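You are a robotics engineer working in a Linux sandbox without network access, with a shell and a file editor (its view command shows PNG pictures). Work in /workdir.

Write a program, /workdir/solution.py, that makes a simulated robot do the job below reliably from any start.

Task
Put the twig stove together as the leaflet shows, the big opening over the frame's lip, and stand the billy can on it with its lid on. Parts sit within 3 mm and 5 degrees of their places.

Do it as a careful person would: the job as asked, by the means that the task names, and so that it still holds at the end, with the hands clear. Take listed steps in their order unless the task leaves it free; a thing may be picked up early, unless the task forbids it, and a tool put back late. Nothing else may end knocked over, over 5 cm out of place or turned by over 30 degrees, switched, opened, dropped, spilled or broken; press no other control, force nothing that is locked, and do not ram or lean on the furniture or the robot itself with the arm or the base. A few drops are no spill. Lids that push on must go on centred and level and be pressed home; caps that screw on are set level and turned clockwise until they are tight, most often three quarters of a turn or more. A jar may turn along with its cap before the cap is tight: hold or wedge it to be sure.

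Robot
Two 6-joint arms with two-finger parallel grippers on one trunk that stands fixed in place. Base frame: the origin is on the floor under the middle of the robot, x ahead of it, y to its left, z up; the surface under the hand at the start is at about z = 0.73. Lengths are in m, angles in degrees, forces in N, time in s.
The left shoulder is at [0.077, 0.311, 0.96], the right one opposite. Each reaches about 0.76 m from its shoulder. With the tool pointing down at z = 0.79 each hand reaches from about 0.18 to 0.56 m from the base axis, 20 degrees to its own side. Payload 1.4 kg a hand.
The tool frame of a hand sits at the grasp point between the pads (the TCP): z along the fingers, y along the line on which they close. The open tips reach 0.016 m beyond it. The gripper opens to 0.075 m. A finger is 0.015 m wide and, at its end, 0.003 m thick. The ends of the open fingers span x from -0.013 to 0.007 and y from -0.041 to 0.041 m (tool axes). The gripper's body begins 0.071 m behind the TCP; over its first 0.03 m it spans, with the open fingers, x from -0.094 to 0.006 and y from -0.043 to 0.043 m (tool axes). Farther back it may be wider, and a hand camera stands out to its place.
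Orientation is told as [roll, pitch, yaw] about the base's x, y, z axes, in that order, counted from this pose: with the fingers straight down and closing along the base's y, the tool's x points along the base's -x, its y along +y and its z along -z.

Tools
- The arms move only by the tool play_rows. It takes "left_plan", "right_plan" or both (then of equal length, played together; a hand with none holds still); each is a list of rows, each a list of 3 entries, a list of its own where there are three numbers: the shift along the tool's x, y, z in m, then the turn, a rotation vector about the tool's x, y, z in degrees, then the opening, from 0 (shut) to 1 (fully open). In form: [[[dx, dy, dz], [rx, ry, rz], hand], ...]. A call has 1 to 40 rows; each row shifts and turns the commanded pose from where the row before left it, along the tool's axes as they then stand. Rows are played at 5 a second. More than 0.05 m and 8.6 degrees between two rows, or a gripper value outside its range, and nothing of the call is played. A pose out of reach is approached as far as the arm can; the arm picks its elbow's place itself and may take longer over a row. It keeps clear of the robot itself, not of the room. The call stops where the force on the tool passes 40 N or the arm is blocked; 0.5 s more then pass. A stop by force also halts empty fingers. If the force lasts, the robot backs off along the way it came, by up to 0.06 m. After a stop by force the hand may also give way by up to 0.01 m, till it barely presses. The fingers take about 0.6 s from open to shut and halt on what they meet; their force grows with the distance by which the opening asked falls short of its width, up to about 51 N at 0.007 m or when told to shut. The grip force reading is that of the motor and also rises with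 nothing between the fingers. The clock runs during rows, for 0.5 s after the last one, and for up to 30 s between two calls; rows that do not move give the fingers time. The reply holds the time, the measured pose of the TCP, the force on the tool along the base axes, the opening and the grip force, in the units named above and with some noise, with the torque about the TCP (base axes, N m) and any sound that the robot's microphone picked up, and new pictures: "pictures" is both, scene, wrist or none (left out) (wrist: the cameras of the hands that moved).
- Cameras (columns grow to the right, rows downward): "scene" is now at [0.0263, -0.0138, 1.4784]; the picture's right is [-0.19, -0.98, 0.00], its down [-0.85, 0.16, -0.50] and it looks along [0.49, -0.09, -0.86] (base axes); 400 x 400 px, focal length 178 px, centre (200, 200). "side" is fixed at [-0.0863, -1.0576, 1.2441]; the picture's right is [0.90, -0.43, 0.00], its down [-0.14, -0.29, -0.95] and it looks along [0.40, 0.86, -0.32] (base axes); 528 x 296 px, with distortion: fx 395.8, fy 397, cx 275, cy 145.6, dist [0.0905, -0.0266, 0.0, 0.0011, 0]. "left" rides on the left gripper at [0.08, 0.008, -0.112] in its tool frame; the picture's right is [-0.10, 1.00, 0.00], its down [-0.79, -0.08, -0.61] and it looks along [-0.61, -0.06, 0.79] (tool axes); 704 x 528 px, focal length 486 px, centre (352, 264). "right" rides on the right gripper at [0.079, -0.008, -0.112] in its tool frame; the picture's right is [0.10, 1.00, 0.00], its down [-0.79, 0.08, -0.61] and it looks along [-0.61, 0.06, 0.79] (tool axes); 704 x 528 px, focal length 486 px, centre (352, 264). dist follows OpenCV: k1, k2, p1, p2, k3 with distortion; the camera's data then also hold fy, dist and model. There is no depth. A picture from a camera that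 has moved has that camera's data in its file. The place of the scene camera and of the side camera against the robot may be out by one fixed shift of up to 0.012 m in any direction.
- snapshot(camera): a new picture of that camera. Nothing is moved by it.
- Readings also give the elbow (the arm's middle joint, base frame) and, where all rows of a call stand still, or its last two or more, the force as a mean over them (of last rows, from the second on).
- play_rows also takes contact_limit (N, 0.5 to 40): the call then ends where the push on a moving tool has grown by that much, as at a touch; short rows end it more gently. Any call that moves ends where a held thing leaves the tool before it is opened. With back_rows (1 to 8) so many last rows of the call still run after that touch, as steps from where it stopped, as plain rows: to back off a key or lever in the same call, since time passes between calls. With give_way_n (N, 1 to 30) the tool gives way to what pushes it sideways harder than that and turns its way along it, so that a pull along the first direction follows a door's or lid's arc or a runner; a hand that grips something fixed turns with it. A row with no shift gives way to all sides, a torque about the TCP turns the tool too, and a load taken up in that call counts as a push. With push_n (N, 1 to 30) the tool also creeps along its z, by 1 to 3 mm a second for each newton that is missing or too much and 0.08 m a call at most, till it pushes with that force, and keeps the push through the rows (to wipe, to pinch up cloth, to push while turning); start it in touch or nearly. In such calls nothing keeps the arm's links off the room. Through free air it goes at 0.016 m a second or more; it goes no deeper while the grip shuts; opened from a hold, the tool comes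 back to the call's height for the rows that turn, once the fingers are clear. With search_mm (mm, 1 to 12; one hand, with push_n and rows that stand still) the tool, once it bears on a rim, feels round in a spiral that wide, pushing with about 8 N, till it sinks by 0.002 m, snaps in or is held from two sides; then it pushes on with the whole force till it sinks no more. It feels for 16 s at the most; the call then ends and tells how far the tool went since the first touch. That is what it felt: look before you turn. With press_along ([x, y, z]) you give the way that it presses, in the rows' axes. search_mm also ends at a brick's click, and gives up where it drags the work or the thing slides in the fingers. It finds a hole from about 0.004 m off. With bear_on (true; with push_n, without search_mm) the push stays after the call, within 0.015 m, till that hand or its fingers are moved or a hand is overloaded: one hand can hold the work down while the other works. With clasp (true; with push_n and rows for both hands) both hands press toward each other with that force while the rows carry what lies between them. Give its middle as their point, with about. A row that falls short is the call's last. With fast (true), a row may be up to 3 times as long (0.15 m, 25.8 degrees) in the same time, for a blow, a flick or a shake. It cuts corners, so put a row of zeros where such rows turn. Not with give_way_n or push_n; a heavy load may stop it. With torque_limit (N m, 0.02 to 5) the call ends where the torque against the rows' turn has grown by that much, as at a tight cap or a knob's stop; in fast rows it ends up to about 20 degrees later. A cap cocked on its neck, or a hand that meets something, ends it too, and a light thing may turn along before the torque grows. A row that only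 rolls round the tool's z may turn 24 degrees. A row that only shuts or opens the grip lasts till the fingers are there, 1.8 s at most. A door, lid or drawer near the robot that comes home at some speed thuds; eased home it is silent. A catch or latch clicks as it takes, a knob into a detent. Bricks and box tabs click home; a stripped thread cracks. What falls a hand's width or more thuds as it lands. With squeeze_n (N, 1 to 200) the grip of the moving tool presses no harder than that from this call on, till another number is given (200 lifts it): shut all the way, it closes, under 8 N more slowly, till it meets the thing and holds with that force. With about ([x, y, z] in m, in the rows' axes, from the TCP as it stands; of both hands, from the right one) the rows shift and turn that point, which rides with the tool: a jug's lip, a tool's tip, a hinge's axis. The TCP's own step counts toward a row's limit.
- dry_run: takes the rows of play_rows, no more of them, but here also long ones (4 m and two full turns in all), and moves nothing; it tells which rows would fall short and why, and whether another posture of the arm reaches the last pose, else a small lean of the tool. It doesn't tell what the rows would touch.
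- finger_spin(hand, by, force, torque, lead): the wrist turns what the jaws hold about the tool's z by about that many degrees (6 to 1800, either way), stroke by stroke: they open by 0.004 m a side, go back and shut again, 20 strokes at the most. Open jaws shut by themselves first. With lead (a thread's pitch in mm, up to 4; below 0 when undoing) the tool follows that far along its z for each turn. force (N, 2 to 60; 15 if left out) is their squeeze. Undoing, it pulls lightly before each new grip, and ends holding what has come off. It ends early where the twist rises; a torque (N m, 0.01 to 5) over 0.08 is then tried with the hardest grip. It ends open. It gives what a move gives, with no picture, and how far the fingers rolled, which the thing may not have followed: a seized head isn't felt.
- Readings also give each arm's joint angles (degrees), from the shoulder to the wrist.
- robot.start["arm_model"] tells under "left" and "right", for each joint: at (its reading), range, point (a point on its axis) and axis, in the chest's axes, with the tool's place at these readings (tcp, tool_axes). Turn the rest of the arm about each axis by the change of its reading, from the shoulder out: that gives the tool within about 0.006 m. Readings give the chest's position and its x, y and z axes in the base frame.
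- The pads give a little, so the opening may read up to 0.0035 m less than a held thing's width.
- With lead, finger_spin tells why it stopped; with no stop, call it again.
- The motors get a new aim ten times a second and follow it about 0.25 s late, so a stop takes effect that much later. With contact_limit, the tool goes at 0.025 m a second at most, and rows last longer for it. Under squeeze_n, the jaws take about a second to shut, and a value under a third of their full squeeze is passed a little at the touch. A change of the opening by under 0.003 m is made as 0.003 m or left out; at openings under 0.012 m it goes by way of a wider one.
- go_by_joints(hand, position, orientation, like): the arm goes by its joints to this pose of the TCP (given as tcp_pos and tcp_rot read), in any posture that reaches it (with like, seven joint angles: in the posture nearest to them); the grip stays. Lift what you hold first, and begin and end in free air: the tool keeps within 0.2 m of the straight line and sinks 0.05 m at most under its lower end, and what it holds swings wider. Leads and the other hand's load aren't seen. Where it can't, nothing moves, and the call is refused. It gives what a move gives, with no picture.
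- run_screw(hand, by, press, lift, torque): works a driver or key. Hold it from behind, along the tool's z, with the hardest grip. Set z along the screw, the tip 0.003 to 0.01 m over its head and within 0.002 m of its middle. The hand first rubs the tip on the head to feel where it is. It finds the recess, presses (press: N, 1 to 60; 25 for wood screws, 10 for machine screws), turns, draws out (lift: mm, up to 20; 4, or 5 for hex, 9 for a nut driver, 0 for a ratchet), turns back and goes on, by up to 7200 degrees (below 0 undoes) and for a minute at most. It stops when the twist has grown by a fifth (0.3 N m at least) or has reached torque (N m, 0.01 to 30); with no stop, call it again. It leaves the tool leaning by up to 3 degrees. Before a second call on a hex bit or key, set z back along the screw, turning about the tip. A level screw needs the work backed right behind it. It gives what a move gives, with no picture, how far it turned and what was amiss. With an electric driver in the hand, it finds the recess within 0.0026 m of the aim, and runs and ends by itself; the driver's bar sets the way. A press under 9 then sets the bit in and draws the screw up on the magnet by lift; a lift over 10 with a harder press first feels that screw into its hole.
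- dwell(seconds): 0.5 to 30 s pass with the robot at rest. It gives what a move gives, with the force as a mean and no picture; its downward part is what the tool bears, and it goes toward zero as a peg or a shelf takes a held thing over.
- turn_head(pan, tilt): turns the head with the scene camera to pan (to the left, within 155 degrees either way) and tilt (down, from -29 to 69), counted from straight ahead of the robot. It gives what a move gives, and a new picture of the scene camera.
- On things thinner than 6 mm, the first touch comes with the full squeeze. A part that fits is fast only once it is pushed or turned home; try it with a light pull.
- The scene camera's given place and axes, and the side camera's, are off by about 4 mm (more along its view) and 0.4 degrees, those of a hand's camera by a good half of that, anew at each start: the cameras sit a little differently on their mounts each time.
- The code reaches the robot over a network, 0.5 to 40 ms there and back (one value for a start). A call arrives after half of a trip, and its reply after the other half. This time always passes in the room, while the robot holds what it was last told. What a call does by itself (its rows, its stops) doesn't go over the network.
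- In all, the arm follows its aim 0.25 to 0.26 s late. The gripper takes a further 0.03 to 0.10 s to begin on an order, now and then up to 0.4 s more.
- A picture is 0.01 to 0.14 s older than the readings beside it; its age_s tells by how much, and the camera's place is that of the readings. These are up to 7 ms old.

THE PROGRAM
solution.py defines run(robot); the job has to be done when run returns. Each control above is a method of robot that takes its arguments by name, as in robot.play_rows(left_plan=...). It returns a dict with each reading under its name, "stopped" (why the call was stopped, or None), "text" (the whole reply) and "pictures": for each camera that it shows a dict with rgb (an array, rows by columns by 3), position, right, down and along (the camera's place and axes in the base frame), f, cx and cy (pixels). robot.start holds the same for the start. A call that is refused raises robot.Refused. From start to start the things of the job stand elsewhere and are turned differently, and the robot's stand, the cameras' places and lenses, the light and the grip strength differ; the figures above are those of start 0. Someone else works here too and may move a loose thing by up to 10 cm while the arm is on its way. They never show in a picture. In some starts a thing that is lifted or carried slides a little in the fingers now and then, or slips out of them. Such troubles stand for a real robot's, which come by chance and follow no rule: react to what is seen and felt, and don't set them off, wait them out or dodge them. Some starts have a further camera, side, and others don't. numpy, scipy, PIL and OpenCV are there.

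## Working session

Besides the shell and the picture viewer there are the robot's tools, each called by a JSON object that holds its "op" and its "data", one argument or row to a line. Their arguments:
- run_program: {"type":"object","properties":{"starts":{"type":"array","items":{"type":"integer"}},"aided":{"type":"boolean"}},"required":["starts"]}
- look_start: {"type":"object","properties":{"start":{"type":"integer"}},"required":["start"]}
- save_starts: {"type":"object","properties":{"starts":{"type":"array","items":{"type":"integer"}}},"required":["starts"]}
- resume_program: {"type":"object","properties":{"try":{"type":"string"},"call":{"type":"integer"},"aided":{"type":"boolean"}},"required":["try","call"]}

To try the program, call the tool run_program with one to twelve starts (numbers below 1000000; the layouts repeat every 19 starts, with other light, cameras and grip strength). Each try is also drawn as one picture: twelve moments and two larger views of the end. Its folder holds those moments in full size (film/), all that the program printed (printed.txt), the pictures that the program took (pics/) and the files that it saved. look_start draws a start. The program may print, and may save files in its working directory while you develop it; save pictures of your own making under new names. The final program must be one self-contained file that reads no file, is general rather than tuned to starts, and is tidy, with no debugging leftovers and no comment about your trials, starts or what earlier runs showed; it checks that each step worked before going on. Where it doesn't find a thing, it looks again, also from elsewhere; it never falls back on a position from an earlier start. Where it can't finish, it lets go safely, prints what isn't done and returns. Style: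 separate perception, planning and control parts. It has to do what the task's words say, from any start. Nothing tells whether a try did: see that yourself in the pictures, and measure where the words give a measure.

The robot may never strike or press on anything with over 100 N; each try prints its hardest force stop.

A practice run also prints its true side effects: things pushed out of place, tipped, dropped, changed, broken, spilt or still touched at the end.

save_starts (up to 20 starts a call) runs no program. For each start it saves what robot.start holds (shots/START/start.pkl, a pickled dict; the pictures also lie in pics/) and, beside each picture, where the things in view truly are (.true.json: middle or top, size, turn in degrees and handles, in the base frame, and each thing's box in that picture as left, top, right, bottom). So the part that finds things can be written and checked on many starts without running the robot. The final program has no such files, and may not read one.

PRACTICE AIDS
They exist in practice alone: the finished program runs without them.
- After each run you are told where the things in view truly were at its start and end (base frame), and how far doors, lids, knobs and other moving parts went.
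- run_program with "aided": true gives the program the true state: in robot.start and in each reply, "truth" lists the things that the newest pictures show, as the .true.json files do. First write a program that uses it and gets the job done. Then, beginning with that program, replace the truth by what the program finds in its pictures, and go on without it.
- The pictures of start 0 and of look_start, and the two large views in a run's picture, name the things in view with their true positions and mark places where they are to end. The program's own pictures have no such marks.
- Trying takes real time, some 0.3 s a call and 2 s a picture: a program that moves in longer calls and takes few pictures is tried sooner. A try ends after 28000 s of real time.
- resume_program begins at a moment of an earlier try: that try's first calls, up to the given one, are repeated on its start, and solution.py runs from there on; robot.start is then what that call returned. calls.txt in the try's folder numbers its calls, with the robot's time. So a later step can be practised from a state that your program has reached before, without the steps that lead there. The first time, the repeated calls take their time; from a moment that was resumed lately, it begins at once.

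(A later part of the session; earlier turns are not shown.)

```bash
cd /workdir; sed -n 1,330p src/09*
```

```text
# ======================================================================================================
# The job: the kit, and keeping track of it
# ======================================================================================================

# How deep a part slides in, how far the arm may lag in seating it, how near the middle it has to be set,
# how high it is let go (it settles by itself; a hand would push it aside), and its play once it is there.
BETWEEN_POSTS = Fitting(88 * MM, 8 * MM, 1.2 * MM, 1.7 * MM, spread((2, 2, 0.6), (0.7, 0.7, 2)))
IN_SLOTS = Fitting(88 * MM, 16 * MM, 4 * MM, 1.7 * MM, spread((1, 0.4, 0.8), (0.4, 0.6, 0.4)))
IN_NOTCHES = Fitting(14 * MM, 5 * MM, 1.7 * MM, 1.7 * MM, spread((2, 0.6, 0.7), (8, 0.6, 0.6)))
ON_BARS = Fitting(1.5 * MM, 2 * MM, 1.2 * MM, 3.3 * MM, spread((8, 8, 0.6), (1, 1, 10)))
IN_RIM = Fitting(7 * MM, 3 * MM, 2.5 * MM, 1.7 * MM, spread((1, 1, 0.8), (1.2, 1.2, 10)))
IN_RACK = Fitting(16 * MM, 8 * MM, 4 * MM, 1.7 * MM, spread((3, 0.6, 0.8), (2, 1, 1)))
IN_REST = IN_RACK._replace(depth=8 * MM)


class Kit:
    """The things of the job and the leaflet's steps."""

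    def __init__(self):
        self.frame = frame = Thing('frame', FRAME, Blob(IRON, 0.012, 0.062))
        self.lid = lid = Thing('lid', LID, Blob(GREEN, 0.008, 0.045))
        self.can = can = Thing('billy can', CAN, Blob(GREEN, 0.012, 0.042))
        self.rack = rack = Thing('plate holder', RACK, Blob(TAN, 0.04, 0.08))
        self.rest = rest = Thing('bar rest', REST, Blob(TAN, 0.016, 0.04))
        self.grate = grate = Thing('grate', GRATE, Blob(RUST, 0.017, 0.05))
        sheet = Blob(TAN, 0.002, 0.05)
        feed = Thing('feed plate', FEED_PLATE, sheet, rack, RACK_SLOTS[0])
        vents = [Thing('vent plate', VENT_PLATE, sheet, rack, slot) for slot in RACK_SLOTS[1:]]
        self.bars = bars = [Thing('pot bar', BAR, Blob(IRON, 0.002, 0.03), rest, slot) for slot in REST_SLOTS]
        self.things = [frame, lid, can, rack, rest, grate, feed, *vents, *bars]
        self.steps = [
            Step([grate], frame, [GRATE_SEAT], BETWEEN_POSTS),
            Step(vents, frame, VENT_SEATS, IN_SLOTS),
            Step([feed], frame, [FEED_SEAT], IN_SLOTS),
            Step(bars, frame, BAR_SEATS, IN_NOTCHES),
            Step([can], frame, [CAN_SEAT], ON_BARS),
            Step([lid], can, [LID_SEAT], IN_RIM),
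        ]

    def rank(self, part):
        return next(k for k, step in enumerate(self.steps) if part in step.parts)

    def step_of(self, part):
        return self.steps[self.rank(part)]

    def stacked(self):
        """Those of the bars, the can and the lid that lie on their bases, from the lowest up."""
        return [part for part in (*self.bars, self.can, self.lid) if part.parent is self.step_of(part).base]


class Scout:
    """Finds the things and looks at them."""

    def __init__(self, robot, world, pilot, random):
        self.robot, self.world, self.pilot, self.random = robot, world, pilot, random
        self.missed = []                                 # things that may not be where they were

    def sighting(self, arm):
        return Sighting(self.world, arm, self.pilot.drives[arm].picture())

    def _would_show(self, arm, focus):
        shown = [len(self.world.shown(arm, arm.camera.pose, [thing]).points) for thing in focus
                 if not thing.shape.edge_on((inverse(thing.pose) @ arm.camera.pose)[:3, 3])]
        return max(shown, default=0) > 3 * FEWEST_POINTS

    def expect(self, arms, focus):
        """Looks with these hands, and fails if one of the things in focus is not about where it should be."""
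        evidence = Counter()
        for arm in [arm for arm in arms if self._would_show(arm, focus)] or arms:
            evidence.update(self.sighting(arm).check(focus))
        gone = [thing for thing in evidence if evidence[thing] < 0]
        self.missed = [thing for thing in dict.fromkeys(self.missed + gone) if evidence[thing] <= 0]
        for thing in focus:
            if thing in gone or thing.root in gone:
                raise Failure(f'the {thing.name} is not where it was')

    def watch(self, helper, part, base, way_down=()):
        """Takes the free hand to where it sees a part and its base well, clear of the other arm's way."""
        planner = ViewPlanner(self.world, self.pilot.space(helper, 1.0, way_down), self.random)
        for view in planner.fitting(part, base)[:4]:
            if self.pilot.try_route(helper, view.joints, 1.0):
                return

    def view_whole(self, thing, eyes):
        """A sighting by the free hand that can best see a thing, from somewhere other than eyes."""
        views = [view for arm in self.world.arms if not self.world.held(arm)
                 for view in ViewPlanner(self.world, self.pilot.space(arm, 1.0), self.random).whole(thing, eyes)[:3]]
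        for view in sorted(views, key=lambda view: -view.worth):
            if self.pilot.try_route(view.arm, view.joints, 1.0):
                eyes.append(view.arm.camera.pose[:3, 3])
                return self.sighting(view.arm)
        raise Failure(f'no hand can look at the {thing.name}')

    def _overview(self):
        for arm in self.world.arms:
            self.pilot.park(arm)
        return self.robot.turn_head(pan=0, tilt=58)['pictures']['scene']

    def _guess(self, thing, picture, taken):
        tints = [member.blob.tint for member in self.world.family(thing)]
        self.world.lose(thing, on_bench(*likely_place(picture, thing.blob, tints, taken), 0))

    def _read_mark(self, sighting, thing):
        """Whether a picture shows a thing's lip or handle where it is expected. If elsewhere, it is taken as seen."""
        angle = sighting.mark_turn(thing)
        if angle is not None and abs(angle) > 3:
            self.world.put(thing, thing.parent, thing.local @ turn('z', angle), spread((2, 2, 0.5), (0.15, 0.15, 2)))
            sighting.follow(self.world.family(thing))
        return angle is not None and abs(angle) < 6

    def check_turn(self, thing, eyes):
        """Looks at a thing from new sides till one bears out which way it is turned; tells if one does."""
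        for _ in range(6):
            sighting = self.view_whole(thing, eyes)
            if sighting.follow(self.world.family(thing)) < 0:
                break
            if self._read_mark(sighting, thing):
                return True
        return False

    def _confirm(self, thing):
        """Whether the hand cameras find a lost thing near its guessed place, and which way it is turned.

        Unless it shows plainly and cannot be mistaken, two views have to agree.
        """
        eyes, places = [], []
        while thing.lost and len(places) < 4 and len(eyes) < len(places) + 2:
            sighting = self.view_whole(thing, eyes)
            share = sighting.search(thing)
            if share and thing.shape.mark:
                self._read_mark(sighting, thing)
                thing.lost = not self.check_turn(thing, eyes)
                break
            if share:
                agreed = any(gap(nearest_turn(thing, place), thing.pose) < 22 * MM for place in places)
                places.append(thing.pose)
                if agreed or share > SEEN_PLAINLY and not thing.shape.look_alikes:
                    thing.lost = False
                    sighting.check(self.world.family(thing))
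        return not thing.lost

    def find(self, thing, picture=None):
        """Finds a thing on the bench: the head camera tells where to look, the hand cameras make sure."""
        failed = []
        for _ in range(6):
            picture = picture or self._overview()
            others = [(other.pose[:2, 3], 1.5 * other.blob.radius) for other in self.world.things
                      if other.on_bench and not other.lost and other not in self.missed]
            self._guess(thing, picture, others + failed)
            place = thing.pose[:2, 3]
            if self._confirm(thing):
                thing.home = thing.pose if thing.home is None else thing.home
                return
            failed, picture = failed + [(place, 50 * MM)] if len(failed) < 3 else [], None
        raise Failure(f'the {thing.name} is nowhere to be seen')

    def is_at(self, thing, parent, local):
        """Whether good views show a thing about there, alone or with what it carries.

        From one side a lying sheet may look like a standing one, so for a sheet two views have to agree.
        """
        eyes, shown = [], []
        if parent is not thing.parent or local is not thing.local:
            self.world.put(thing, parent, local, spread(1, 1))
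        thing.lost = False
        self.world.loosen(thing, thing.slip)
        while len(shown) < 1 + thing.shape.sheet:
            evidence = self.view_whole(thing, eyes).check([thing]).get(thing, 0)
            shown += [thing.local] * bool(evidence > 2)
            if evidence < -2 or len(eyes) > len(shown) + 2:
                return False
        if thing.shape is CAN and not thing.in_hand:
            self.check_turn(thing, eyes)
        return thing.in_hand or gap(shown[0], shown[-1]) < 4 * MM

    def _free_slots(self, part):
        slots = REST_SLOTS if part.shape is BAR else RACK_SLOTS
        return [(part.holder, slot) for slot in slots
                if all(gap(nearest_turn(other, part.holder.pose @ slot), other.pose) > 15 * MM
                       for other in self.world.family(part.holder)[1:])]

    def find_fallen(self, part, places):
        """Finds a plate or a bar at one of places or fallen near where it was last, from more and more views."""
        spot, eyes, search = part.pose[:2, 3], [], FallenSheet(self.world, part, self.random)
        area, places = Thing(part.name, FALL_AREA, None), places + self._free_slots(part)
        area.local = on_bench(*spot, 0)
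        for views, needed in ((4, 55), (2, 45), (2, 22)):
            for _ in range(views):
                sighting = self.view_whole(area, eyes)
                sighting.check([])
                search.add(sighting)
            merit, parent, local = search.likeliest(spot, places)
            places.append((parent, local))
            if merit > needed:
                self.world.put(part, parent, local, spread(2, 2))
                part.lost = False
                return
        raise Failure(f'the {part.name} is nowhere to be seen')

    def relocate(self, thing, places):
        """Looks for a missed thing at these places, which are (parent, pose), and then on the bench."""
        last_seen = thing.pose
        for parent, local in places:
            if self.is_at(thing, parent, local):
                break
        else:
            if thing.in_hand:
                raise Failure(f'the {thing.name} does not show in the hand')
            self.world.lose(thing, last_seen)
            if thing.shape.sheet:
                self.find_fallen(thing, places)
            else:
                self.find(thing)
        self.missed = [other for other in self.missed if other is not thing]

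    def survey(self):
        """Finds the whole kit and marks off its patch of the bench."""
        if self.pilot.patch is None:
            for arm in self.world.arms:
                self.pilot.drives[arm].travel([PARKED[arm.side]])
        picture, taken = self._overview(), []
        loose = [thing for thing in self.world.things if thing.on_bench]
        for thing in loose:
            self._guess(thing, picture, taken)
            taken.append((thing.pose[:2, 3], 1.5 * thing.blob.radius))
        circle = np.column_stack([np.cos(np.arange(16) * np.pi / 8), np.sin(np.arange(16) * np.pi / 8)])
        self.pilot.patch = Patch([place + 0.8 * radius * circle for place, radius in taken])
        for thing in loose:
            self.find(thing, picture)
        outlines = []
        for thing, (place, _) in zip(loose, taken):
            back = place - thing.pose[:2, 3]
            moved_left = 45 * MM < np.linalg.norm(back) < 130 * MM and back[1] < 0 < place[1]
            outline = np.vstack([apply(member.pose, member.shape.skeleton) for member in self.world.family(thing)])
            outlines.append(outline + (0, back[1] * moved_left, 0))
        self.pilot.patch = Patch([outline[:, :2] for outline in outlines], free_to_the_left(picture, np.vstack(outlines)))


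# ======================================================================================================
# The job: handling the parts
# ======================================================================================================

SQUARE = 1.8 * DEG
LIGHT_PUSH = 5.5 * MM                                    # lag of the arm at the mouth of a seat
PUT_DOWN = spread((4, 4, 0.5), (0.15, 0.15, 4))


class Fitter:
    """Takes up parts and seats them, looking before and after each move."""

    def __init__(self, world, pilot, scout):
        self.world, self.pilot, self.scout, self.drives = world, pilot, scout, pilot.drives

    def approach(self, arm, part, start, opening):
        """Takes the tool to a pose (the part's axes) just short of a part, correcting it by what its camera sees."""
        self.pilot.hover(arm, raised(part.pose @ start, -30 * MM), 30 * MM, opening)
        for _ in range(4):
            self.scout.expect([arm], [part])
            off = miss(arm.tool.pose, part.pose @ start)
            self.drives[arm].settle(part.pose @ start, arm.tool, 1.5 * MM)
            if off < 4 * MM:
                break

    def grasp(self, arm, part, grip):
        """Shuts the fingers on a part from above."""
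        drive, options = self.drives[arm], GRIPS[part.shape]
        self.approach(arm, part, inverse(part.pose) @ raised(part.pose @ grip, options.rise), options.opening)
        if not (drive.arrive(part.pose @ grip) and drive.shut(options.widths)):
            self.let_go(arm, part)
            self.scout.missed.append(part)
            raise Failure(f'the fingers did not get round the {part.name}')

    def let_go(self, arm, part):
        """Eases off, opens the fingers and lifts them clear."""
        drive, options = self.drives[arm], GRIPS[part.shape]
        drive.relax()
        drive.set_fingers(options.opening)
        drive.retreat(options.rise)

    def pick(self, arm, part, grip):
        """Takes up a part and makes sure that it came along."""
        lift, below = lift_out(part, self.world.scene()), part.root
        self.grasp(arm, part, grip)
        self.world.pinch(arm, part, grip)
        if below is not part:
            self.world.loosen(below, on_bench_spread(1, 0.7))
        self.drives[arm].rise(lift)
        self.scout.expect([arm], [part])

    def height_seen(self, part, base, seat):
        """Looks at a part and its base, and tells how high it is over its seat."""
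        self.world.loosen(part, spread(0.2, 0.2))
        self.world.loosen(base.root, on_bench_spread(0.2, 0.15))
        self.scout.expect(self.world.arms, [base, part])
        return seat_error(part, base, seat)[2]

    def align(self, arm, part, base, seat, mouth):
        """Brings a held part down to just over the mouth of its seat, as the hand cameras see it."""
        drive = self.drives[arm]
        for _ in range(4):
            drive.settle(raised(base.pose @ seat, mouth + 10 * MM), part, 1.5 * MM, tries=3)
            height = self.height_seen(part, base, seat)
            if miss(part.pose, raised(base.pose @ seat, height)) < 2.5 * MM:
                break
        drive.settle(raised(base.pose @ seat, mouth + 4 * MM), part, 0.7 * MM)

    def enter(self, arm, part, step, seat):
        """Leads a held part through the mouth of its seat."""
        low = max(step.fitting.depth - 8 * MM, step.fitting.hang + 2.3 * MM)
        for _ in range(6):
            self.align(arm, part, step.base, seat, step.fitting.depth)
            if self.drives[arm].sink(step.base.pose @ seat, part, low, 5 * MM, LIGHT_PUSH) < low + 2 * MM:
                return
        raise Failure(f'the {part.name} does not go in')

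    def seat(self, arm, part, step, seat):
        """Takes a part that has entered its seat down to just short of its end, in the seat's middle."""
        drive, base, fitting = self.drives[arm], step.base, step.fitting
        low = fitting.hang + 1.7 * MM
        for _ in range(7):
            if drive.sink(base.pose @ seat, part, fitting.hang + MM, 20 * MM, fitting.push) < low:
                drive.settle(raised(base.pose @ seat, fitting.hang), part, 0.6 * fitting.leeway)
            height = self.height_seen(part, base, seat)
            error = seat_error(part, base, seat)
            if height < low and np.hypot(*error[:2]) < fitting.leeway and abs(error[5]) < SQUARE:
                return
        if height > low + 1.7 * MM:
            raise Failure(f'the {part.name} does not go down')
```

```bash
cd /workdir; sed -n 331,700p src/09*
```

```text
    def place(self, arm, part, step, seat):
        """Puts a held part in its seat and lets go."""
        base = step.base
        way_down = self.pilot.hover(arm, base.pose @ seat @ inverse(part.local), step.fitting.depth + HOVER, 0.0)
        self.scout.watch(self.world.other(arm), part, base, way_down)
        self.height_seen(part, base, seat)
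        self.enter(arm, part, step, seat)
        self.seat(arm, part, step, seat)
        self.world.attach(part, base, spread((1.2, 1.2, 2), 1.2))
        self.let_go(arm, part)
        self.world.bed(part, base, seat, step.fitting.play)
        self.scout.expect(self.world.arms, [base, part])

    def release(self, arm, place=None):
        """Lowers what a hand holds, where it is or over a place on the bench, till it rests; then lets go."""
        part = self.world.held(arm)
        try:
            self.drives[arm].sink(upright(part.pose) if place is None else place, part, -6 * MM, 8 * MM, 8 * MM)
        finally:
            self.world.put(part, None, upright(part.pose), PUT_DOWN)
            self.scout.missed.append(part)
            self.let_go(arm, part)

    def set_down(self, arm, part, place):
        """Stands a held part on the bench."""
        self.pilot.hover(arm, place @ inverse(part.local), HOVER, 0.0)
        self.release(arm, place)

    def slide(self, stroke):
        """Slides a thing to another place on the bench."""
        arm, thing = stroke.arm, stroke.thing
        way = line(thing.pose, stroke.goal, 4) @ inverse(thing.pose) @ stroke.handle.pose @ stroke.grip
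        self.pilot.make_way(arm, arm.solve(way)[0])
        self.grasp(arm, stroke.handle, stroke.grip)
        self.world.attach(thing, arm.tool, spread(1.5, 2))
        try:
            self.drives[arm].drag(stroke.goal, thing)
        finally:
            self.world.put(thing, None, upright(thing.pose), PUT_DOWN)
            self.scout.missed.append(thing)
            self.let_go(arm, stroke.handle)

    def take_up(self, part, rescue):
        """Takes up a fallen sheet. To pinch its edges, the fingertips go down till they meet what it lies on."""
        arm, options, drive = rescue.arm, rescue.options, self.drives[rescue.arm]
        self.approach(arm, part, backed_off(rescue.grip, options.rise), options.opening)
        self.scout.missed.append(part)
        by_edges = abs(rescue.held[1, 1]) < 0.7
        there = drive.arrive(part.pose @ backed_off(rescue.grip, 5 * MM * by_edges))
        if there and by_edges:
            drive.sink(part.pose @ rescue.grip, arm.tool, -5 * MM, 4 * MM, 7 * MM)
        if not (there and drive.shut(options.widths)):
            drive.back_out(options.opening)
            raise Failure(f'the fingers did not get round the {part.name}')
        self.world.put(part, arm.tool, inverse(rescue.held), spread(2, 2))
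        drive.rise(RESCUE_LIFT)

    def hand_over(self, arm, part, handover):
        """Offers a held sheet in mid air, and has the other hand look at it and take it."""
        taker, options = self.world.other(arm), GRIPS[part.shape]
        self.pilot.travel(arm, handover.posture, 0.0)
        self.scout.relocate(part, [(part.parent, part.local)])
        start, drive = backed_off(part.pose @ handover.grip, 40 * MM), self.drives[taker]
        joints, slack = taker.solve(start)
        if slack < 0 or not self.pilot.try_route(taker, joints, 0.4):
            raise Failure(f'the {taker.side} hand cannot get to the {part.name}')
        drive.settle(start, taker.tool, 1.5 * MM)
        if not (drive.arrive(part.pose @ handover.grip) and drive.shut(options.widths)):
            drive.back_out(0.4)
            raise Failure(f'the {taker.side} hand did not get hold of the {part.name}')
        self.world.pinch(taker, part, handover.grip)
        self.scout.missed.append(part)
        self.drives[arm].back_out(self.drives[arm].width / FULL_OPENING + 0.3)


# ======================================================================================================
# The job: the leaflet's steps in order
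# ======================================================================================================

PLACE_TOLERANCE, TURN_TOLERANCE = 3 * MM, 4.5 * DEG
BAR_TIPPING = spread((1, 0.5, 0.1), (7, 0.1, 0.4))
PATIENCE = 36                                            # rounds that seat nothing more


def attempt(action, *arguments):
    try:
        action(*arguments)
    except Failure as failure:
        print(f'Setback: {failure}.')


class Builder:
    """Decides what the job needs next, and has it done."""

    def __init__(self, robot):
        self.kit, random = Kit(), np.random.default_rng(0)
        arms = [Arm(side, reading(robot.start, side), robot.start['pictures'][side]) for side in (LEFT, RIGHT)]
        self.world = World(arms, self.kit.things)
        self.pilot = Pilot(robot, self.world, random)
        self.scout = Scout(robot, self.world, self.pilot, random)
        self.fitter = Fitter(self.world, self.pilot, self.scout)
        self.seats, self.rejections = {}, Counter()
        self.planner, self.inspected = None, False

    def open_steps(self):
        """What is left of each step."""
        steps = [step._replace(parts=[part for part in step.parts if part not in self.seats],
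                               seats=[seat for seat in step.seats
                                      if not any(seat is self.seats.get(part) for part in step.parts)])
                 for step in self.kit.steps]
        return [step for step in steps if step.parts]

    def seat_of(self, part):
        """The seat that a part sits in, if any.

        To allow for the cameras' errors it asks for more than the task does, until a part has failed three times.
        """
        step, lenient = self.kit.step_of(part), self.rejections[part] >= 3
        wanted = step.fitting.leeway + (1.1 if part in self.seats else 0.6) * MM
        for seat in step.seats * (part.parent is step.base):
            error = seat_error(part, step.base, seat)
            offset, angle = np.linalg.norm(error.reshape(2, 3), axis=1)
            snug = offset < wanted and abs(error[5]) < 2 * SQUARE
            if offset < PLACE_TOLERANCE and angle < TURN_TOLERANCE and (snug or lenient):
                return seat
        return None

    def judge(self, part):
        """Notes whether a part is seated, and tells so."""
        self.seats[part] = self.seat_of(part)
        if self.seats[part] is None:
            del self.seats[part]
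            self.rejections[part] += 1
        return part in self.seats

    def recover(self):
        """Finds again what has slipped out of a hand or has been missed."""
        for drive in self.pilot.drives.values():
            part = drive.dropped
            if part:
                step = self.kit.step_of(part)
                places = [(step.base, seat) for seat in step.seats] + [(part.holder, part.home)] * bool(part.holder)
                places = [(parent, local) for parent, local in places
                          if np.linalg.norm((parent.pose @ local - part.pose)[:2, 3]) < 25 * MM]
                self.world.lose(part, part.pose)
                self.scout.missed.append(part)
                self.fitter.let_go(drive.arm, part)
                self.scout.relocate(part, places)
                self.judge(part)
        while self.scout.missed:
            thing = min(self.scout.missed, key=lambda thing: thing.root is not thing)
            self.scout.relocate(thing, [] if thing.lost else [(thing.parent, thing.local)])
            if thing in self.seats:
                self.judge(thing)

    def needed_stroke(self, steps):
        """The shift of a thing on the bench that the arms need to reach what is left, if they need one.

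        While the frame is without plates it is easily moved, so then its site has to suit all steps well.
        """
        planner, kit, scene = self.planner, self.kit, self.world.scene()
        early = len(self.world.family(kit.frame)) <= 2 and not any(part.in_hand for part in steps[0].parts)
        if planner.rehearse(steps if early else steps[:1], scene) >= (GOOD if early else USABLE):
            return None

        def ease(imagined):
            return min((planner.ease(plate, imagined) for plate in self.world.family(kit.rack)[1:]), default=AMPLE)

        stroke = planner.better_place(kit.rack, ease, scene) if ease(scene) < GOOD else None
        if stroke:
            return stroke
        movable = [thing for thing in (kit.rest, kit.lid, kit.can, kit.grate) if thing.on_bench]
        for ahead in (steps, steps[:1]):
            now = planner.rehearse(ahead, scene)
            if now >= GOOD:
                return None
            merit, stroke = SitePlanner(planner, kit.frame, ahead, scene).plan(scene, movable)
            if max(merit, now) > USABLE:
                return stroke if merit > now + STROKE_COST else None
        return None

    def put_back(self, arm, instead=()):
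        """Returns what a hand holds to its holder, or to the bench.

        If its grip does not allow that, the other hand takes it; for one of the steps in instead, if it can.
        """
        part, scene = self.world.held(arm), self.world.scene()
        if part.holder:
            step = Step([part], part.holder, [part.home], IN_RACK if part.holder is self.kit.rack else IN_REST)
            move = self.planner.moves(step, scene)[0]
            if move.merit > 0:
                return self.fitter.place(arm, part, step, move.seat)
            handover = RescuePlanner(self.planner, self.pilot.random).handover(arm, part, [*instead, step], scene)
            if handover is None:
                raise Failure(f'the {part.name} cannot be put back')
            self.fitter.hand_over(arm, part, handover)
        else:
            merit, place = self.planner.free_place(arm, part, inverse(part.local), scene)
            if merit < 0:
                raise Failure(f'there is no room to put the {part.name} down')
            self.fitter.set_down(arm, part, place)

    def take_off(self, part):
        """Takes a part away from one under it that has to be set again."""
        scene, picks = self.world.scene(), []
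        for arm in self.world.arms:
            tools, merit = self.planner.picks(arm, part, scene)
            for k in np.argsort(-merit)[:3]:
                putting = AMPLE if part.holder else self.planner.free_place(arm, part, tools[k], scene)[0]
                picks.append((min(merit[k], putting), arm, tools[k]))
        merit, arm, grip = max(picks, key=lambda pick: pick[0], default=(-1, None, None))
        if merit < 0:
            raise Failure(f'no arm can take the {part.name} off')
        self.seats.pop(part, None)
        self.fitter.pick(arm, part, grip)

    def work_on(self, steps):
        """Does the next thing that the first of the open steps needs."""
        step, scene = steps[0], self.world.scene()
        for arm in self.world.arms:
            if self.world.held(arm) not in [None, *step.parts]:
                return self.put_back(arm)
        for part in reversed(self.kit.stacked()):
            if self.kit.rank(part) > self.kit.rank(step.parts[0]):
                return self.take_off(part)
        for arm in self.world.arms:
            part = self.world.held(arm)
            if part and part.shape.sheet and self.planner.moves(step._replace(parts=[part]), scene)[0].merit < 0:
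                return self.put_back(arm, [step])
        for part in step.parts:
            if part.fallen and not any(other.in_hand for other in step.parts):
                rescue = RescuePlanner(self.planner, self.pilot.random).rescue(part, scene)
                if rescue.merit > 0:
                    return self.fitter.take_up(part, rescue)
        step = step._replace(parts=[part for part in step.parts if not part.fallen])
        if not step.parts:
            self.scout.missed += steps[0].parts
            raise Failure('no hand can take up what has fallen')
        stroke = self.needed_stroke([step, *steps[1:]])
        if stroke:
            return self.fitter.slide(stroke)
        move = max(self.planner.moves(step, scene), key=lambda move: (
            move.part not in scene, move.part.parent is step.base, (step.base.pose @ move.seat)[:2, 3].sum()))
        if move.merit < GOOD and move.part.on_bench:
            stroke = self.planner.better_place(move.part, lambda imagined: self.planner.moves(step, imagined)[0].merit,
                                               scene, np.arange(-150, 151, 30) if move.part.shape.symmetry else [0])
            if stroke:
                return self.fitter.slide(stroke)
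        if move.merit < 0 and move.part.in_hand:
            return self.put_back(next(arm for arm in self.world.arms if self.world.held(arm)))
        if move.merit < 0:
            raise Failure(f'no arm can take the {move.part.name} to its place')
        if not move.part.in_hand:
            return self.fitter.pick(move.arm, move.part, move.grip)
        self.inspected = False
        self.fitter.place(move.arm, move.part, step, move.seat)
        if not self.judge(move.part):
            raise Failure(f'the {move.part.name} is not seated')

    def inspect(self):
        """Looks over the bars, which easily tip in their notches, and what stands on them, with the hands off."""
        kit, parts = self.kit, [part for part in self.kit.stacked() if part in self.seats]
        for arm in self.world.arms:
            self.scout.watch(arm, kit.can, kit.frame)
        shifts = {part: BAR_TIPPING if part in kit.bars else spread(1, 0.5) for part in parts}
        for part in parts:
            self.world.loosen(part, shifts[part])
        for _ in range(2):
            self.scout.expect(self.world.arms, [kit.frame, *parts])
        for part in parts:
            eyes = []
            while len(eyes) < 2 and (self.seat_of(part) is None or self.world.doubt(part, kit.frame)[3, 3] > (2 * DEG) ** 2):
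                self.world.loosen(part, shifts[part])
                self.scout.view_whole(part, eyes).check([part])
        if kit.lid not in parts:
            self.scout.check_turn(kit.can, [])
        for part in parts:
            self.judge(part)
        self.inspected = True

    def advance(self):
        """Does the next thing that the job needs."""
        if self.planner is None:
            self.scout.survey()
            self.planner = BenchPlanner(self.world, self.pilot.patch)
        self.recover()
        if self.kit.can in self.seats and not self.inspected:
            self.inspect()
        elif self.open_steps():
            self.work_on(self.open_steps())

    def build(self):
        """Works till the stove has passed its inspection, or till many rounds have seated nothing more."""
        most_seated, idle_rounds = 0, 0
        while (self.open_steps() or not self.inspected) and idle_rounds < PATIENCE:
            attempt(self.advance)
            idle_rounds = 0 if len(self.seats) > most_seated else idle_rounds + 1
            most_seated = max(most_seated, len(self.seats))

    def leave(self):
        """Empties the hands, takes them clear and tells what is not done."""
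        for way, arm in itertools.product([self.put_back] * 3 + [self.fitter.release], self.world.arms):
            if self.world.held(arm):
                attempt(way, arm)
        for arm in self.world.arms:
            attempt(self.pilot.park, arm)
        missing = [part.name for step in self.open_steps() for part in step.parts]
        if missing:
            print('Not done; not in place:', ', '.join(missing) + '.')
        else:
            print('The stove is built.' if self.inspected else 'The stove is built, but its last check is not done.')


def run(robot):
    builder = Builder(robot)
    builder.build()
    builder.leave()
```

```bash
cd /workdir/dev; cat s.sh; cat hook.py; cat ed.py; cat show.py | head -60; ls /workdir/runs | tail -20
```

```text
#!/bin/sh
# short log
grep -E "^Setb|^Try|^Not|^Could|^The|!!|TRUE move|^ *[0-9]+  (pick|place|slide|take_up|after|hand_over|handed|nudge|SEATED|relocate|put_back|take_off|inspect|leave|find|end)|^ *[0-9]+   = err|Traceback|Error|width|found|likeliest" /workdir/runs/$1/trace.txt | cut -c1-${2:-150} | awk '/= err/{l=$0;next} {if(l)print l; l=""; print}'


# ---- development hook (not part of the final program) ----
import pickle, time, traceback
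np.set_printoptions(suppress=True, precision=1, linewidth=200)
LOG = []; T0 = time.time(); DEPTH = [0]; TRUTH = [None]; MOVES = []; NPIC = [0]
TRACE = open('trace.txt', 'w'); _print = print
def say(*a): _print('%4.0f' % (time.time() - T0), ' ' * DEPTH[0], *a, file=TRACE, flush=True)
def print(*a): _print(*a); _print(*a, file=TRACE, flush=True)
def tilt_of(a): return np.arccos(np.clip(a[2, 2], -1, 1)) / DEG
def show(x):
    if isinstance(x, Thing): return x.name
    if isinstance(x, Arm): return x.side
    if isinstance(x, Stroke): return f'{x.thing.name} by {x.arm.side}/{x.handle.name} m{x.merit:.0f} d{(x.goal - x.thing.pose)[:2, 3] / MM} r{yaw_of(inverse(x.thing.pose) @ x.goal):.0f}'
    if isinstance(x, float): return '%.1f' % (x * 1000)
    if isinstance(x, np.ndarray) and x.shape == (4, 4): return 'tilt%.0f' % (180 - tilt_of(x)) if x[2, 2] < 0 else 'at%s' % (x[:3, 3] / MM).round()
    return ''
def traced(cls, name, after=None):
    f = getattr(cls, name)
    def g(self, *a, **k):
        say(name, *[show(x) for x in a]); DEPTH[0] += 1
        try:
            r = f(self, *a, **k)
            if after: after(self, r, *a)
            return r
        finally: DEPTH[0] -= 1
    setattr(cls, name, g)
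def true_err(part, base, seat):
    names = {'frame': 'stove frame', 'grate': 'fire grate', 'lid': 'billy lid'}; off = {'frame': (0, -18, 50), 'billy can': (20.5, 0, 34), 'grate': (0, 0, 18.8), 'lid': (0, 0, 15), 'pot bar': (0, 0, 9)}
    def tp(t):
        c = [x for x in TRUTH[0] or [] if x['name'] == names.get(t.name, t.name)]
        if not c: return None
        x = min(c, key=lambda x: np.linalg.norm(x['centre'] - apply(t.pose, np.array(off.get(t.name, (0, 0, 50))) * MM)))
        return shift(*x['centre']) @ turn('z', x['yaw']) @ shift(*(-MM * np.array(off.get(t.name, (0, 0, 50))))), x['tilt']
    p, b = tp(part), tp(base)
    if p is None or b is None: return ''
    l = inverse(b[0] @ seat) @ p[0]; return f'TRUE {l[:3, 3] / MM} yaw {(yaw_of(l) + 90) % 180 - 90:.0f} tilt {p[1]}'
def err(self, r, arm, part, base, seat, *a):
    e = seat_error(part, base, seat); say('= err', e[:3] / MM, e[3:] / DEG, true_err(part, base, seat), [x['tilt'] for x in TRUTH[0] or [] if x['name'] == 'pot bar'] if part.shape.rounds else '')
traced(Scout, 'find'); traced(Pilot, 'hover'); traced(Scout, 'relocate'); traced(Builder, 'put_back'); traced(Builder, 'take_off'); traced(Builder, 'leave')
traced(Builder, 'inspect', lambda s, r: [err(s, r, None, p, s.kit.step_of(p).base, q) for p, q in list(s.seats.items())])
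_b = World.bed
def b(self, part, base, seat, play):
    r = _b(self, part, base, seat, play); say('bed', r, seat_error(part, base, seat)[:3] / MM); return r
World.bed = b
_sf = Drive.set_fingers
def sf(self, o):
    _sf(self, o)
    if not o: say('width %.1f' % (self.width / MM))
Drive.set_fingers = sf
for n in ('pick', 'slide', 'grasp'): traced(Fitter, n)
traced(Fitter, 'place', lambda s, r, arm, part, step, seat: err(s, r, arm, part, step.base, seat))
traced(Fitter, 'align'); traced(Fitter, 'seat')
_hs = Fitter.height_seen
def hs(self, part, base, seat):
    r = _hs(self, part, base, seat); err(self, r, None, part, base, seat); return r
Fitter.height_seen = hs
_si = Sighting.__init__
def si(self, world, arm, picture):
    _si(self, world, arm, picture); NPIC[0] += 1
    self.rec = dict(n=NPIC[0], side=arm.side, openings=[a.opening for a in world.arms], pic={**picture, 'rgb': cv2.imencode('.jpg', picture['rgb'], [1, 93])[1]}, opening=arm.opening, mount=arm.mount, fits=[], truth=TRUTH[0], t=time.time() - T0); LOG.append(self.rec); keep(self)
def keep(self):
    w = self.world
    self.rec.update(cam=self.arm.camera.pose, poses=[(t.name, t.pose, t.root.lost) for t in w.things], joints=[a.joints for a in w.arms], errors=[a.errors for a in w.arms], tools=[a.tool.pose for a in w.arms])
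Sighting.__init__ = si
_m = Photo.match; LAST = []
def m(self, members, guesses, cov, blocked):
    r = _m(self, members, guesses, cov, blocked); LAST.append(r); return r
Photo.match = m
def spied(name):
    f = getattr(Sighting, name)
    def g(self, x):
        LAST.clear(); t = x[0] if isinstance(x, list) else x; was = self._in_camera(t); r = f(self, x); keep(self)
        if LAST:
            d = motion_between(was, self._in_camera(t))
            self.rec['fits'].append(f"{t.name.split()[-1]}{'*' if isinstance(x, list) and len(x) > 1 else ''}:" + '/'.join('%.2f' % q.share for q in LAST) + f"n{LAST[0].count}" + (f' d{np.linalg.norm(d[:3]) / MM:.1f},{np.linalg.norm(d[3:]) / DEG:.1f}' if name != 'mark_turn' and r > 0 else f' ({r and round(float(r), 1)})'))
            if name != 'follow': say('#%d' % self.rec['n'], self.arm.side[0], name, self.rec['fits'][-1])
        return r
    setattr(Sighting, name, g)
for n in ('follow', 'search', 'mark_turn'): spied(n)
_c = Sighting.check
def c(self, focus):
    r = _c(self, focus); say('#%d' % self.rec['n'], self.arm.side[0], ' | '.join(self.rec['fits'])); return r
Sighting.check = c
_s = Drive.settle
def s(self, goal, body, tol, tries=6):
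    n = len(MOVES); r = _s(self, goal, body, tol, tries)
    if len(MOVES) > n: say('settle', len(MOVES) - n, 'moves -> %.1f' % (r / MM))
    return r
Drive.settle = s
_d = Drive.sink
def d(self, seat, body, low, stride, push):
    out = []; g = self.glide
    def gl(goal, b, touching=False): g(goal, b, touching); out.append('%.1f,%.1f,%.1f/%.1f' % (*((inverse(seat) @ b.pose)[:3, 3] / MM), (b.pose[2, 3] - goal[2, 3]) / MM))
    self.glide = gl; was = (inverse(seat) @ body.pose)[:3, 3] / MM
    try: return _d(self, seat, body, low, stride, push)
    finally: del self.glide; say('sink from', was, 'to %.0f:' % (low / MM), *out)
Drive.sink = d
_t = Drive._trim
def t_(self, wanted):
    _t(self, wanted)
    if not self.bias.any(): say('!! rebase', (wanted - self.arm.joints) / DEG)
Drive._trim = t_
_dr = Drive.drag
def dr(self, goal, body):
    _dr(self, goal, body); m = motion_between(goal, body.pose); say('dragged', m[:3] / MM, m[3:] / DEG)
Drive.drag = dr
_f = Drive.follow
def f(self, path, pace, touching=False):
    b = dict(side=self.arm.side, q0=self.arm.read, c0=backward(self.arm.side, self.command)[0], aim=path[-1] - self.arm.error_at(path[-1]), n=len(path), touching=touching, lag=self.bias, held=bool(self.world.held(self.arm)))
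    _f(self, path, pace, touching); MOVES.append(dict(b, q1=self.arm.read, c1=backward(self.arm.side, self.command)[0], pic=NPIC[0], reply=REPLY[0]))
Drive.follow = f
REPLY = [None]
class Spy:
    def __init__(self, robot): self.r = robot; self.start = robot.start; self.Refused = robot.Refused
    def __getattr__(self, n):
        def g(**k):
            r = getattr(self.r, n)(**k)
            if r.get('truth'):
                old = {x['name']: x['centre'] for x in TRUTH[0] or []}; TRUTH[0] = r['truth']
                for x in r['truth']:
                    if x['name'] in ('stove frame', 'plate holder', 'bar rest') and x['name'] in old and np.linalg.norm(np.subtract(old[x['name']], x['centre'])) > .0025: say('TRUE move of', x['name'], np.subtract(x['centre'], old[x['name']]) / MM, x['yaw'])
            if n == 'play_rows': REPLY[0] = {a: b for a, b in r.items() if a not in ('pictures', 'truth', 'text')}
            if n == 'turn_head': LOG.append(dict(head=r['pictures']['scene']))
            if r.get('stopped'): say('TEXT', r['text'][:600].replace('\n', ' / '))
            if r.get('stopped') or 'sound' in r.get('text', '') or 'heard' in r.get('text', ''): say('!!', r.get('stopped'), [l for l in r['text'].split('\n') if 'sound' in l or 'heard' in l])
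            return r
        return g
_run = run
def run(robot):
    try: _run(Spy(robot))
    except StopIteration: pass
    except Exception: print(traceback.format_exc()[-900:])
    finally: say('end'); pickle.dump((LOG, MOVES), open('log.pkl', 'wb'))

_adv = Builder.advance
def adv(self):
    try: _adv(self)
    finally: pickle.dump((LOG, MOVES), open('log.pkl', 'wb'))
Builder.advance = adv
traced(Scout, 'find_fallen', lambda s, r, part, *a: say('found', show(part.pose @ part.shape.middle), 'slope %.0f' % (np.arccos(abs(part.pose[2, 1])) / DEG), show(part.parent), true_sheets(part)))
def true_sheets(part): return [(x['centre'], x['tilt']) for x in TRUTH[0] or [] if x['name'] == part.name]
_tu = Fitter.take_up
def tu(self, part, r):
    say('take_up', part.name, r.arm.side, 'm%.0f' % r.merit, 'grip', r.grip[:3, 3] / MM, r.grip[:3, 2], 'tool z', (part.pose @ r.grip)[:3, 2], 'open %.0f' % (r.options.opening * 75)); DEPTH[0] += 1
    try: _tu(self, part, r)
    finally: DEPTH[0] -= 1; say('after take_up: width %.1f' % (self.drives[r.arm].width / MM), true_sheets(part))
Fitter.take_up = tu
traced(Fitter, 'hand_over', lambda s, r, arm, part, h: say('handed', h.grip[:3, 3] / MM, h.grip[:3, 2]))
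_lk = FallenSheet.likeliest
def lk(self, *a):
    r = _lk(self, *a); say('likeliest %.0f' % r[0]); return r
FallenSheet.likeliest = lk
_ar = Drive.arrive
def ar(self, goal):
    r = _ar(self, goal); say('arrive', r, motion_between(goal, self.arm.tool.pose)[:3] / MM); return r
Drive.arrive = ar
def sub(f,a,b):
    f='/workdir/'+f
    import glob
    f=glob.glob(f+'*')[0] if not f.endswith('.py') else f
    s=open(f).read(); assert s.count(a)==1,(f,a,s.count(a)); open(f,'w').write(s.replace(a,b))
def between(f,a,b,new):
    import glob
    f='/workdir/'+f
    f=glob.glob(f+'*')[0] if not f.endswith('.py') else f
    s=open(f).read(); assert s.count(a)==1,(f,a,s.count(a)); i=s.index(a); j=s.index(b,i+1) if b else len(s); open(f,'w').write(s[:i]+new+s[j:])
"""usage: show.py RUN n1 n2 ... : overlays of the estimated poses on the logged pictures"""
from lib import *
import os
L,M=mont.load(sys.argv[1]);R={r['n']:r for r in L if 'n' in r}
SH={'frame':FRAME,'lid':LID,'billy can':CAN,'plate holder':RACK,'bar rest':REST,'grate':GRATE,'feed plate':FEED_PLATE,'vent plate':VENT_PLATE,'pot bar':BAR}
ims=[];S=float(os.environ.get('S',1));raw=os.environ.get('RAW')
for n in map(int,sys.argv[2:]):
    r=R[n];pic={**r['pic'],'rgb':cv2.imdecode(r['pic']['rgb'],1)};free=free_view(pic,r['mount'],r['opening'])
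    mem=[(SH[nm],inverse(r['cam'])@p) for nm,p,lost in r['poses'] if not lost]
    im=overlay(pic,free,[(np.eye(4),mem)] if mem and not raw else [],S)
    cv2.putText(im,'#%d %s'%(n,r['side']),(5,18),0,.6,(255,255,0),2);ims.append(im);print(n,r['side'],r['fits'])
mont.save(mont.grid(ims,int(os.environ.get('N',min(len(ims),2 if len(ims)<5 else 3)))))
024_start105
025_start109
026_start109
027_start111
028_start106
029_start107
030_start103
031_start101
032_start50
032_start51
032_start52
032_start53
032_start54
032_start55
032_start56
032_start57
032_start58
032_start59
032_start60
032_start61
```

```bash
cd /workdir/dev; ./s.sh 032_start59 150 | head -120
```

```text
   6  find frame 
  42  find lid 
  50  find billy can 
  76  find plate holder 
 123  find bar rest 
 136  find grate 
 180  slide plate holder by left/feed plate m13 d[-24.2 -22.4] r9
 200    width 1.9
 203   TRUE move of plate holder [-10. -13.   0.] -67.0
 205   TRUE move of plate holder [-7. -3.  0.] -66.0
 207   TRUE move of plate holder [-4. -3.  0.] -66.0
 210  relocate plate holder 
 272  slide frame by left/frame m14 d[-42.  56.] r12
 298    width 14.1
 302   TRUE move of stove frame [-38.  41.   1.] -67.0
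 304   TRUE move of stove frame [-6.  6.  0.] -66.0
 310  relocate frame 
 321  pick left grate tilt36
 339    width 6.8
 344  place left grate  at[ 0.  0. 12.]
 348    TEXT t: 173.4 / left_tcp_pos: [0.3782, -0.1027, 0.8591] / left_tcp_rot: [-0.5, -35.5, -3.0] / left_contact_force: [0.1, 0.3, -0.5] / left_mome
 348    !! stopped in row 6 (left hand): the held thing left the tool; the commanded pose is now the measured one []
Setback: the left arm was stopped (stopped in row 6 (left hand): the held thing left the tool; the commanded pose is now the measured one).
 351  relocate grate 
 365  pick left grate tilt36
 372     TRUE move of stove frame [ 16. -97.   0.] -66.0
 389    width 6.8
 394  place left grate  at[ 0.  0. 12.]
 399    TEXT t: 222.6 / left_tcp_pos: [0.4119, -0.0453, 0.8773] / left_tcp_rot: [-8.0, -32.8, 8.0] / left_contact_force: [-1.5, 2.1, -0.2] / left_mome
 399    !! stopped in row 12 (left hand): the held thing left the tool; the commanded pose is now the measured one ['heard: thud']
Setback: the left arm was stopped (stopped in row 12 (left hand): the held thing left the tool; the commanded pose is now the measured one).
 402  relocate grate 
 426  slide plate holder by left/feed plate m13 d[-2.  -8.7] r-1
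 447    width 1.9
 457  relocate frame 
 491  relocate plate holder 
 513  slide plate holder by left/feed plate m13 d[-1.5 -7.5] r-1
 536    width 1.9
 545  relocate plate holder 
 565  slide plate holder by left/feed plate m13 d[-1.1 -8.1] r-1
 579    width 1.9
 587  relocate plate holder 
 603  slide plate holder by left/feed plate m13 d[-1.7 -8.1] r-1
 622    width 1.9
 631  relocate plate holder 
 647  slide plate holder by left/feed plate m13 d[-1.  -7.4] r-1
 667    width 1.9
 675  relocate plate holder 
 694  slide plate holder by left/feed plate m13 d[-1.  -7.2] r-1
 711    width 1.9
 720  relocate plate holder 
 753  slide frame by right/frame m14 d[-56.  56.] r-0
 774    width 14.1
 779   TRUE move of stove frame [-53.  46.   0.] -68.0
 783   TRUE move of stove frame [-2.  7. -1.] -67.0
 787  relocate frame 
 797  pick left grate tilt36
 814    width 6.8
 821  place left grate  at[ 0.  0. 12.]
 956   = err [-0.  -0.2  0.5] [ 0.  -0.1 -0. ] TRUE [ 0.1 -0.4  0.2] yaw 0 tilt 0 
 959  pick left vent plate tilt43
 980    width 2.3
 989  place left vent plate  at[ 0. 52. 12.]
1068   = err [ 0.  -0.2  0.2] [-0.   0.  -0.3] TRUE [-0.7  0.4  0. ] yaw 0 tilt 0 
1069  pick left vent plate tilt28
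1085    width 2.3
1094  place left vent plate  at[-52.   0.  12.]
1189   = err [ 0.1 -0.4  0. ] [-0.1 -0.   0. ] TRUE [-0.2  0.1  0. ] yaw 0 tilt 0 
1190  pick left vent plate tilt56
1219    TRUE move of plate holder [5. 7. 0.] -77.0
1219    width 2.3
1224  place left vent plate  at[52. -0. 12.]
1263   = err [-20.3  -0.5 115.4] [ 0.4 -3.9 -1.4] TRUE [-23.7   0.4 116. ] yaw -1 tilt 4 
Setback: the left arm does not reach that far.
1263  put_back left 
1382  pick left vent plate tilt56
1405    TRUE move of plate holder [6. 5. 0.] -85.0
1405    width 2.3
1412  place left vent plate  at[52. -0. 12.]
1442    !! rebase [-0.1 -4.2  5.9 -5.   1.2  0.5]
1454   = err [-21.8   2.8 101.6] [ 2.9  2.5 -1.5] TRUE [-20.4   3.4 102. ] yaw -1 tilt 4 
Setback: the vent plate does not go down.
1571  place left vent plate  at[52. -0. 12.]
1591   = err [  4.5   5.7 109.7] [ 0.4 -0.2  0.7] TRUE [  5.5   6.5 109. ] yaw 0 tilt 1 
Setback: the vent plate does not go down.
1720  place left vent plate  at[52. -0. 12.]
1740    !! rebase [-0.7  1.8 -4.5 -0.3  1.4 -0.3]
1751   = err [  3.9  -1.  110.2] [-1.  -0.6  0.5] TRUE [  6.2   0.7 110. ] yaw 1 tilt 1 
1763    !! rebase [-0.  -1.   3.2 -2.2  0.3 -0.2]
Setback: the vent plate does not go down.
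1884  put_back left 
1899     TRUE move of stove frame [-28.   3.   0.] -62.0
1974  pick left vent plate tilt56
1983    width 2.3
1989  place left vent plate  at[52. -0. 12.]
2029   = err [  3.1  -2.1 114.7] [-0.  -3.7 -1.3] TRUE [ -0.6  -2.6 115. ] yaw -1 tilt 4 
2040    !! rebase [-0.2  1.4 -4.   1.  -0.3  0.1]
2044    !! rebase [-0.  -0.7  4.  -1.2  0.2 -0.1]
2089   = err [-0.2 -0.2 -0.1] [ 0.  -0.2 -0.1] TRUE [-1.4  0.1  0. ] yaw 0 tilt 0 
2089  pick left feed plate tilt20
2100    width 1.9
2103  place left feed plate  at[  0. -52.  12.]
2174   = err [-0.  -0.1 -0.1] [ 0.   0.1 -0.1] TRUE [0. 0. 0.] yaw 0 tilt 0 
2175  pick left pot bar tilt28
2185    width 1.5
2189  place left pot bar  at[  0.  24. 104.]
2247   = err [-0.8 -0.   0.3] [-0.7 -0.  -0. ] TRUE [-0.6  0.4  0. ] yaw 0 tilt 0 
2247  pick left pot bar tilt20
2261    width 1.5
2264  place left pot bar  at[  0. -24. 104.]
2319   = err [0.  0.1 0.5] [ 0.7  0.  -0.2] TRUE [-0.3 -0.2  0. ] yaw 0 tilt 0 
2323  slide billy can by right/billy can m16 d[0. 0.] r-60
2336    width 5.3
2344  relocate billy can 
2354  slide billy can by right/billy can m16 d[0. 0.] r-30
2369    width 4.6
2375  relocate billy can 
2384  pick right billy can tilt36
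2398    width 4.6
2402  place right billy can  at[  0.   0. 128.]
```

```bash
cd /workdir/dev; awk '$1>=1412 && $1<=1720' /workdir/runs/032_start59/trace.txt | grep -v '#' | cut -c1-220 | head -90
```

```text
1412  place left vent plate  at[52. -0. 12.]
1412   hover left tilt56 100.0 0.0
1442    !! rebase [-0.1 -4.2  5.9 -5.   1.2  0.5]
1454   = err [-21.8   2.8 101.6] [ 2.9  2.5 -1.5] TRUE [-20.4   3.4 102. ] yaw -1 tilt 4 
1454   align left vent plate frame at[52. -0. 12.] 88.0
1463    settle 3 moves -> 1.5
1467    = err [-4.2  2.  96.1] [ 0.5  0.1 -0.1] TRUE [-5.   1.4 97. ] yaw 0 tilt 1 
1471    settle 2 moves -> 0.2
1474    = err [-0.7 -0.2 98.9] [-0.1 -0.   0. ] TRUE [-0.9  0.9 99. ] yaw 1 tilt 0 
1479    settle 3 moves -> 0.6
1483   sink from [-0.8  0.2 90.9] to 80: -0.3,0.4,83.9/-2.0 -0.3,-0.1,78.4/-2.5
1483   seat left vent plate  at[52. -0. 12.]
1498    sink from [-0.3 -0.1 78.4] to 3: -0.6,0.0,54.7/-3.6 -0.1,-1.0,39.0/0.6 -0.1,-1.1,19.6/1.3 -0.1,-1.2,6.1/6.0 -0.1,-1.3,5.9/10.4 0.1,-1.5,5.3/14.3 0.1,-1.3,4.9/17.8
1500    = err [-0.1 -1.2  6.4] [-0.  -0.3 -0.1] TRUE [0.  0.5 7. ] yaw 0 tilt 0 
1508    sink from [-0.1 -1.2  6.4] to 3: 0.2,-1.2,7.2/5.8 0.0,-1.3,7.0/11.4 0.0,-1.3,6.6/16.6
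1512    = err [-0.2 -1.3  6.5] [-0.2 -0.1 -0. ] TRUE [0.  0.5 7. ] yaw 0 tilt 0 
1521    sink from [-0.2 -1.3  6.5] to 3: -0.4,-0.7,7.3/5.9 -0.5,-0.8,7.1/11.7 -0.8,-1.4,6.8/17.1
1523    = err [-1.  -1.5  6.8] [-0.2  0.2 -0. ] TRUE [-0.9  0.2  7. ] yaw 0 tilt 0 
1532    sink from [-1.  -1.5  6.8] to 3: -0.5,-1.0,7.5/6.1 -0.3,-0.7,7.2/11.9 1.3,-1.1,6.4/17.0
1534    = err [ 0.4 -0.9  6.3] [-0.1 -0.4 -0.3] TRUE [ 0.  -0.2  6. ] yaw 0 tilt 0 
1544    sink from [ 0.4 -0.9  6.3] to 3: -1.0,-0.5,7.9/6.5 -1.0,-0.8,7.2/12.3 -0.3,-1.2,6.4/17.3
1546    = err [-0.5 -1.5  6.4] [-0.4 -0.2  0.1] TRUE [ 0.  -0.2  6. ] yaw 0 tilt 0 
1556    sink from [-0.5 -1.5  6.4] to 3: -0.2,0.1,8.8/7.4 -0.2,-0.2,7.6/13.6 0.6,-0.2,6.3/18.5
1557    = err [ 0.1 -0.3  6.1] [-0.  -0.4 -0. ] TRUE [0.4 0.7 6. ] yaw 0 tilt 0 
1569    sink from [ 0.1 -0.3  6.1] to 3: 0.1,-0.1,7.1/5.7 0.5,-0.4,6.3/10.6 1.0,-0.5,5.7/14.9 1.1,-0.8,5.3/18.9
1571    = err [ 0.4 -0.3  5.2] [-0.1 -0.6 -0.1] TRUE [-0.9 -0.5  5. ] yaw 0 tilt 1 
1571  place left vent plate  at[52. -0. 12.]
1571   hover left tilt56 100.0 0.0
1591   = err [  4.5   5.7 109.7] [ 0.4 -0.2  0.7] TRUE [  5.5   6.5 109. ] yaw 0 tilt 1 
1591   align left vent plate frame at[52. -0. 12.] 88.0
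1598    settle 3 moves -> 2.9
1601    = err [ 0.2 -2.5 95.3] [-0.3 -0.2 -0. ] TRUE [-0.4 -1.8 95. ] yaw -1 tilt 0 
1607    settle 3 moves -> 1.9
1610    = err [ 0.6 -1.1 98. ] [-0.1 -0.1 -0.2] TRUE [ 0.  -0.9 98. ] yaw -1 tilt 0 
1620    settle 6 moves -> 1.3
1624   sink from [-0.2 -0.1 95.2] to 80: 0.3,-1.8,95.7/5.5 -0.4,-0.1,85.0/-0.3 -0.5,0.0,77.1/-3.1
1624   seat left vent plate  at[52. -0. 12.]
1641    sink from [-0.5  0.  77.1] to 3: -0.2,0.2,54.6/-2.6 -0.3,-0.8,40.8/3.7 -0.2,-0.6,17.6/0.4 -0.2,-0.8,6.7/5.8 0.5,-0.7,5.0/9.3 0.8,-0.8,4.4/12.3 0.4,-1.0,4.7/15.6 -0.1,-0.7,4.3/18.5
1644    = err [-0.1 -0.8  5.7] [ 0.  -0.3 -0.3] TRUE [-0.9 -0.5  6. ] yaw -1 tilt 0 
1658    sink from [-0.1 -0.8  5.7] to 3: -0.5,-1.0,6.9/5.5 -0.6,-1.0,6.5/10.6 -0.6,-0.9,6.6/15.8 1.3,-1.4,5.5/19.9
1660    = err [ 0.4 -0.9  5.5] [-0.2 -0.3 -0.4] TRUE [-0.5  0.4  6. ] yaw 0 tilt 1 
1671    sink from [ 0.4 -0.9  5.5] to 3: -0.9,-0.7,7.9/6.5 -0.2,-1.2,7.1/12.2 0.0,-1.2,6.8/17.6
1673    = err [-0.3 -1.5  6.5] [-0.3 -0.2 -0.1] TRUE [0.4 0.  6. ] yaw 0 tilt 1 
1682    sink from [-0.3 -1.5  6.5] to 3: -0.1,-0.7,8.2/6.8 -0.6,-0.7,7.3/12.6 -0.1,-0.1,6.0/17.3
1684    = err [-0.1 -0.4  6.2] [-0.1 -0.1 -0. ] TRUE [-0.5  0.4  6. ] yaw 0 tilt 0 
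1693    sink from [-0.1 -0.4  6.2] to 3: -0.1,0.0,8.2/6.8 -0.1,-0.3,7.9/13.4 0.7,-1.0,5.9/17.9
1695    = err [ 0.3 -0.8  5.5] [ 0.1 -0.7 -0.4] TRUE [0.4 0.  5. ] yaw 0 tilt 1 
1703    sink from [ 0.3 -0.8  5.5] to 3: 0.1,-0.3,9.4/8.0 0.1,-0.4,7.7/14.3 0.6,-0.3,5.3/18.2
1705    = err [ 0.3 -0.4  5.5] [ 0.1 -0.7  0.1] TRUE [0.4 0.  5. ] yaw 0 tilt 1 
1718    sink from [ 0.3 -0.4  5.5] to 3: 0.7,-0.1,6.1/4.7 0.4,-0.4,6.1/9.4 0.4,-0.2,5.8/13.8 -0.4,-0.4,5.6/18.1
1720    = err [-0.6 -0.3  5.8] [-0.1  0.1  0. ] TRUE [0.4 0.  6. ] yaw 1 tilt 0 
1720  place left vent plate  at[52. -0. 12.]
1720   hover left tilt55 100.0 0.0
```

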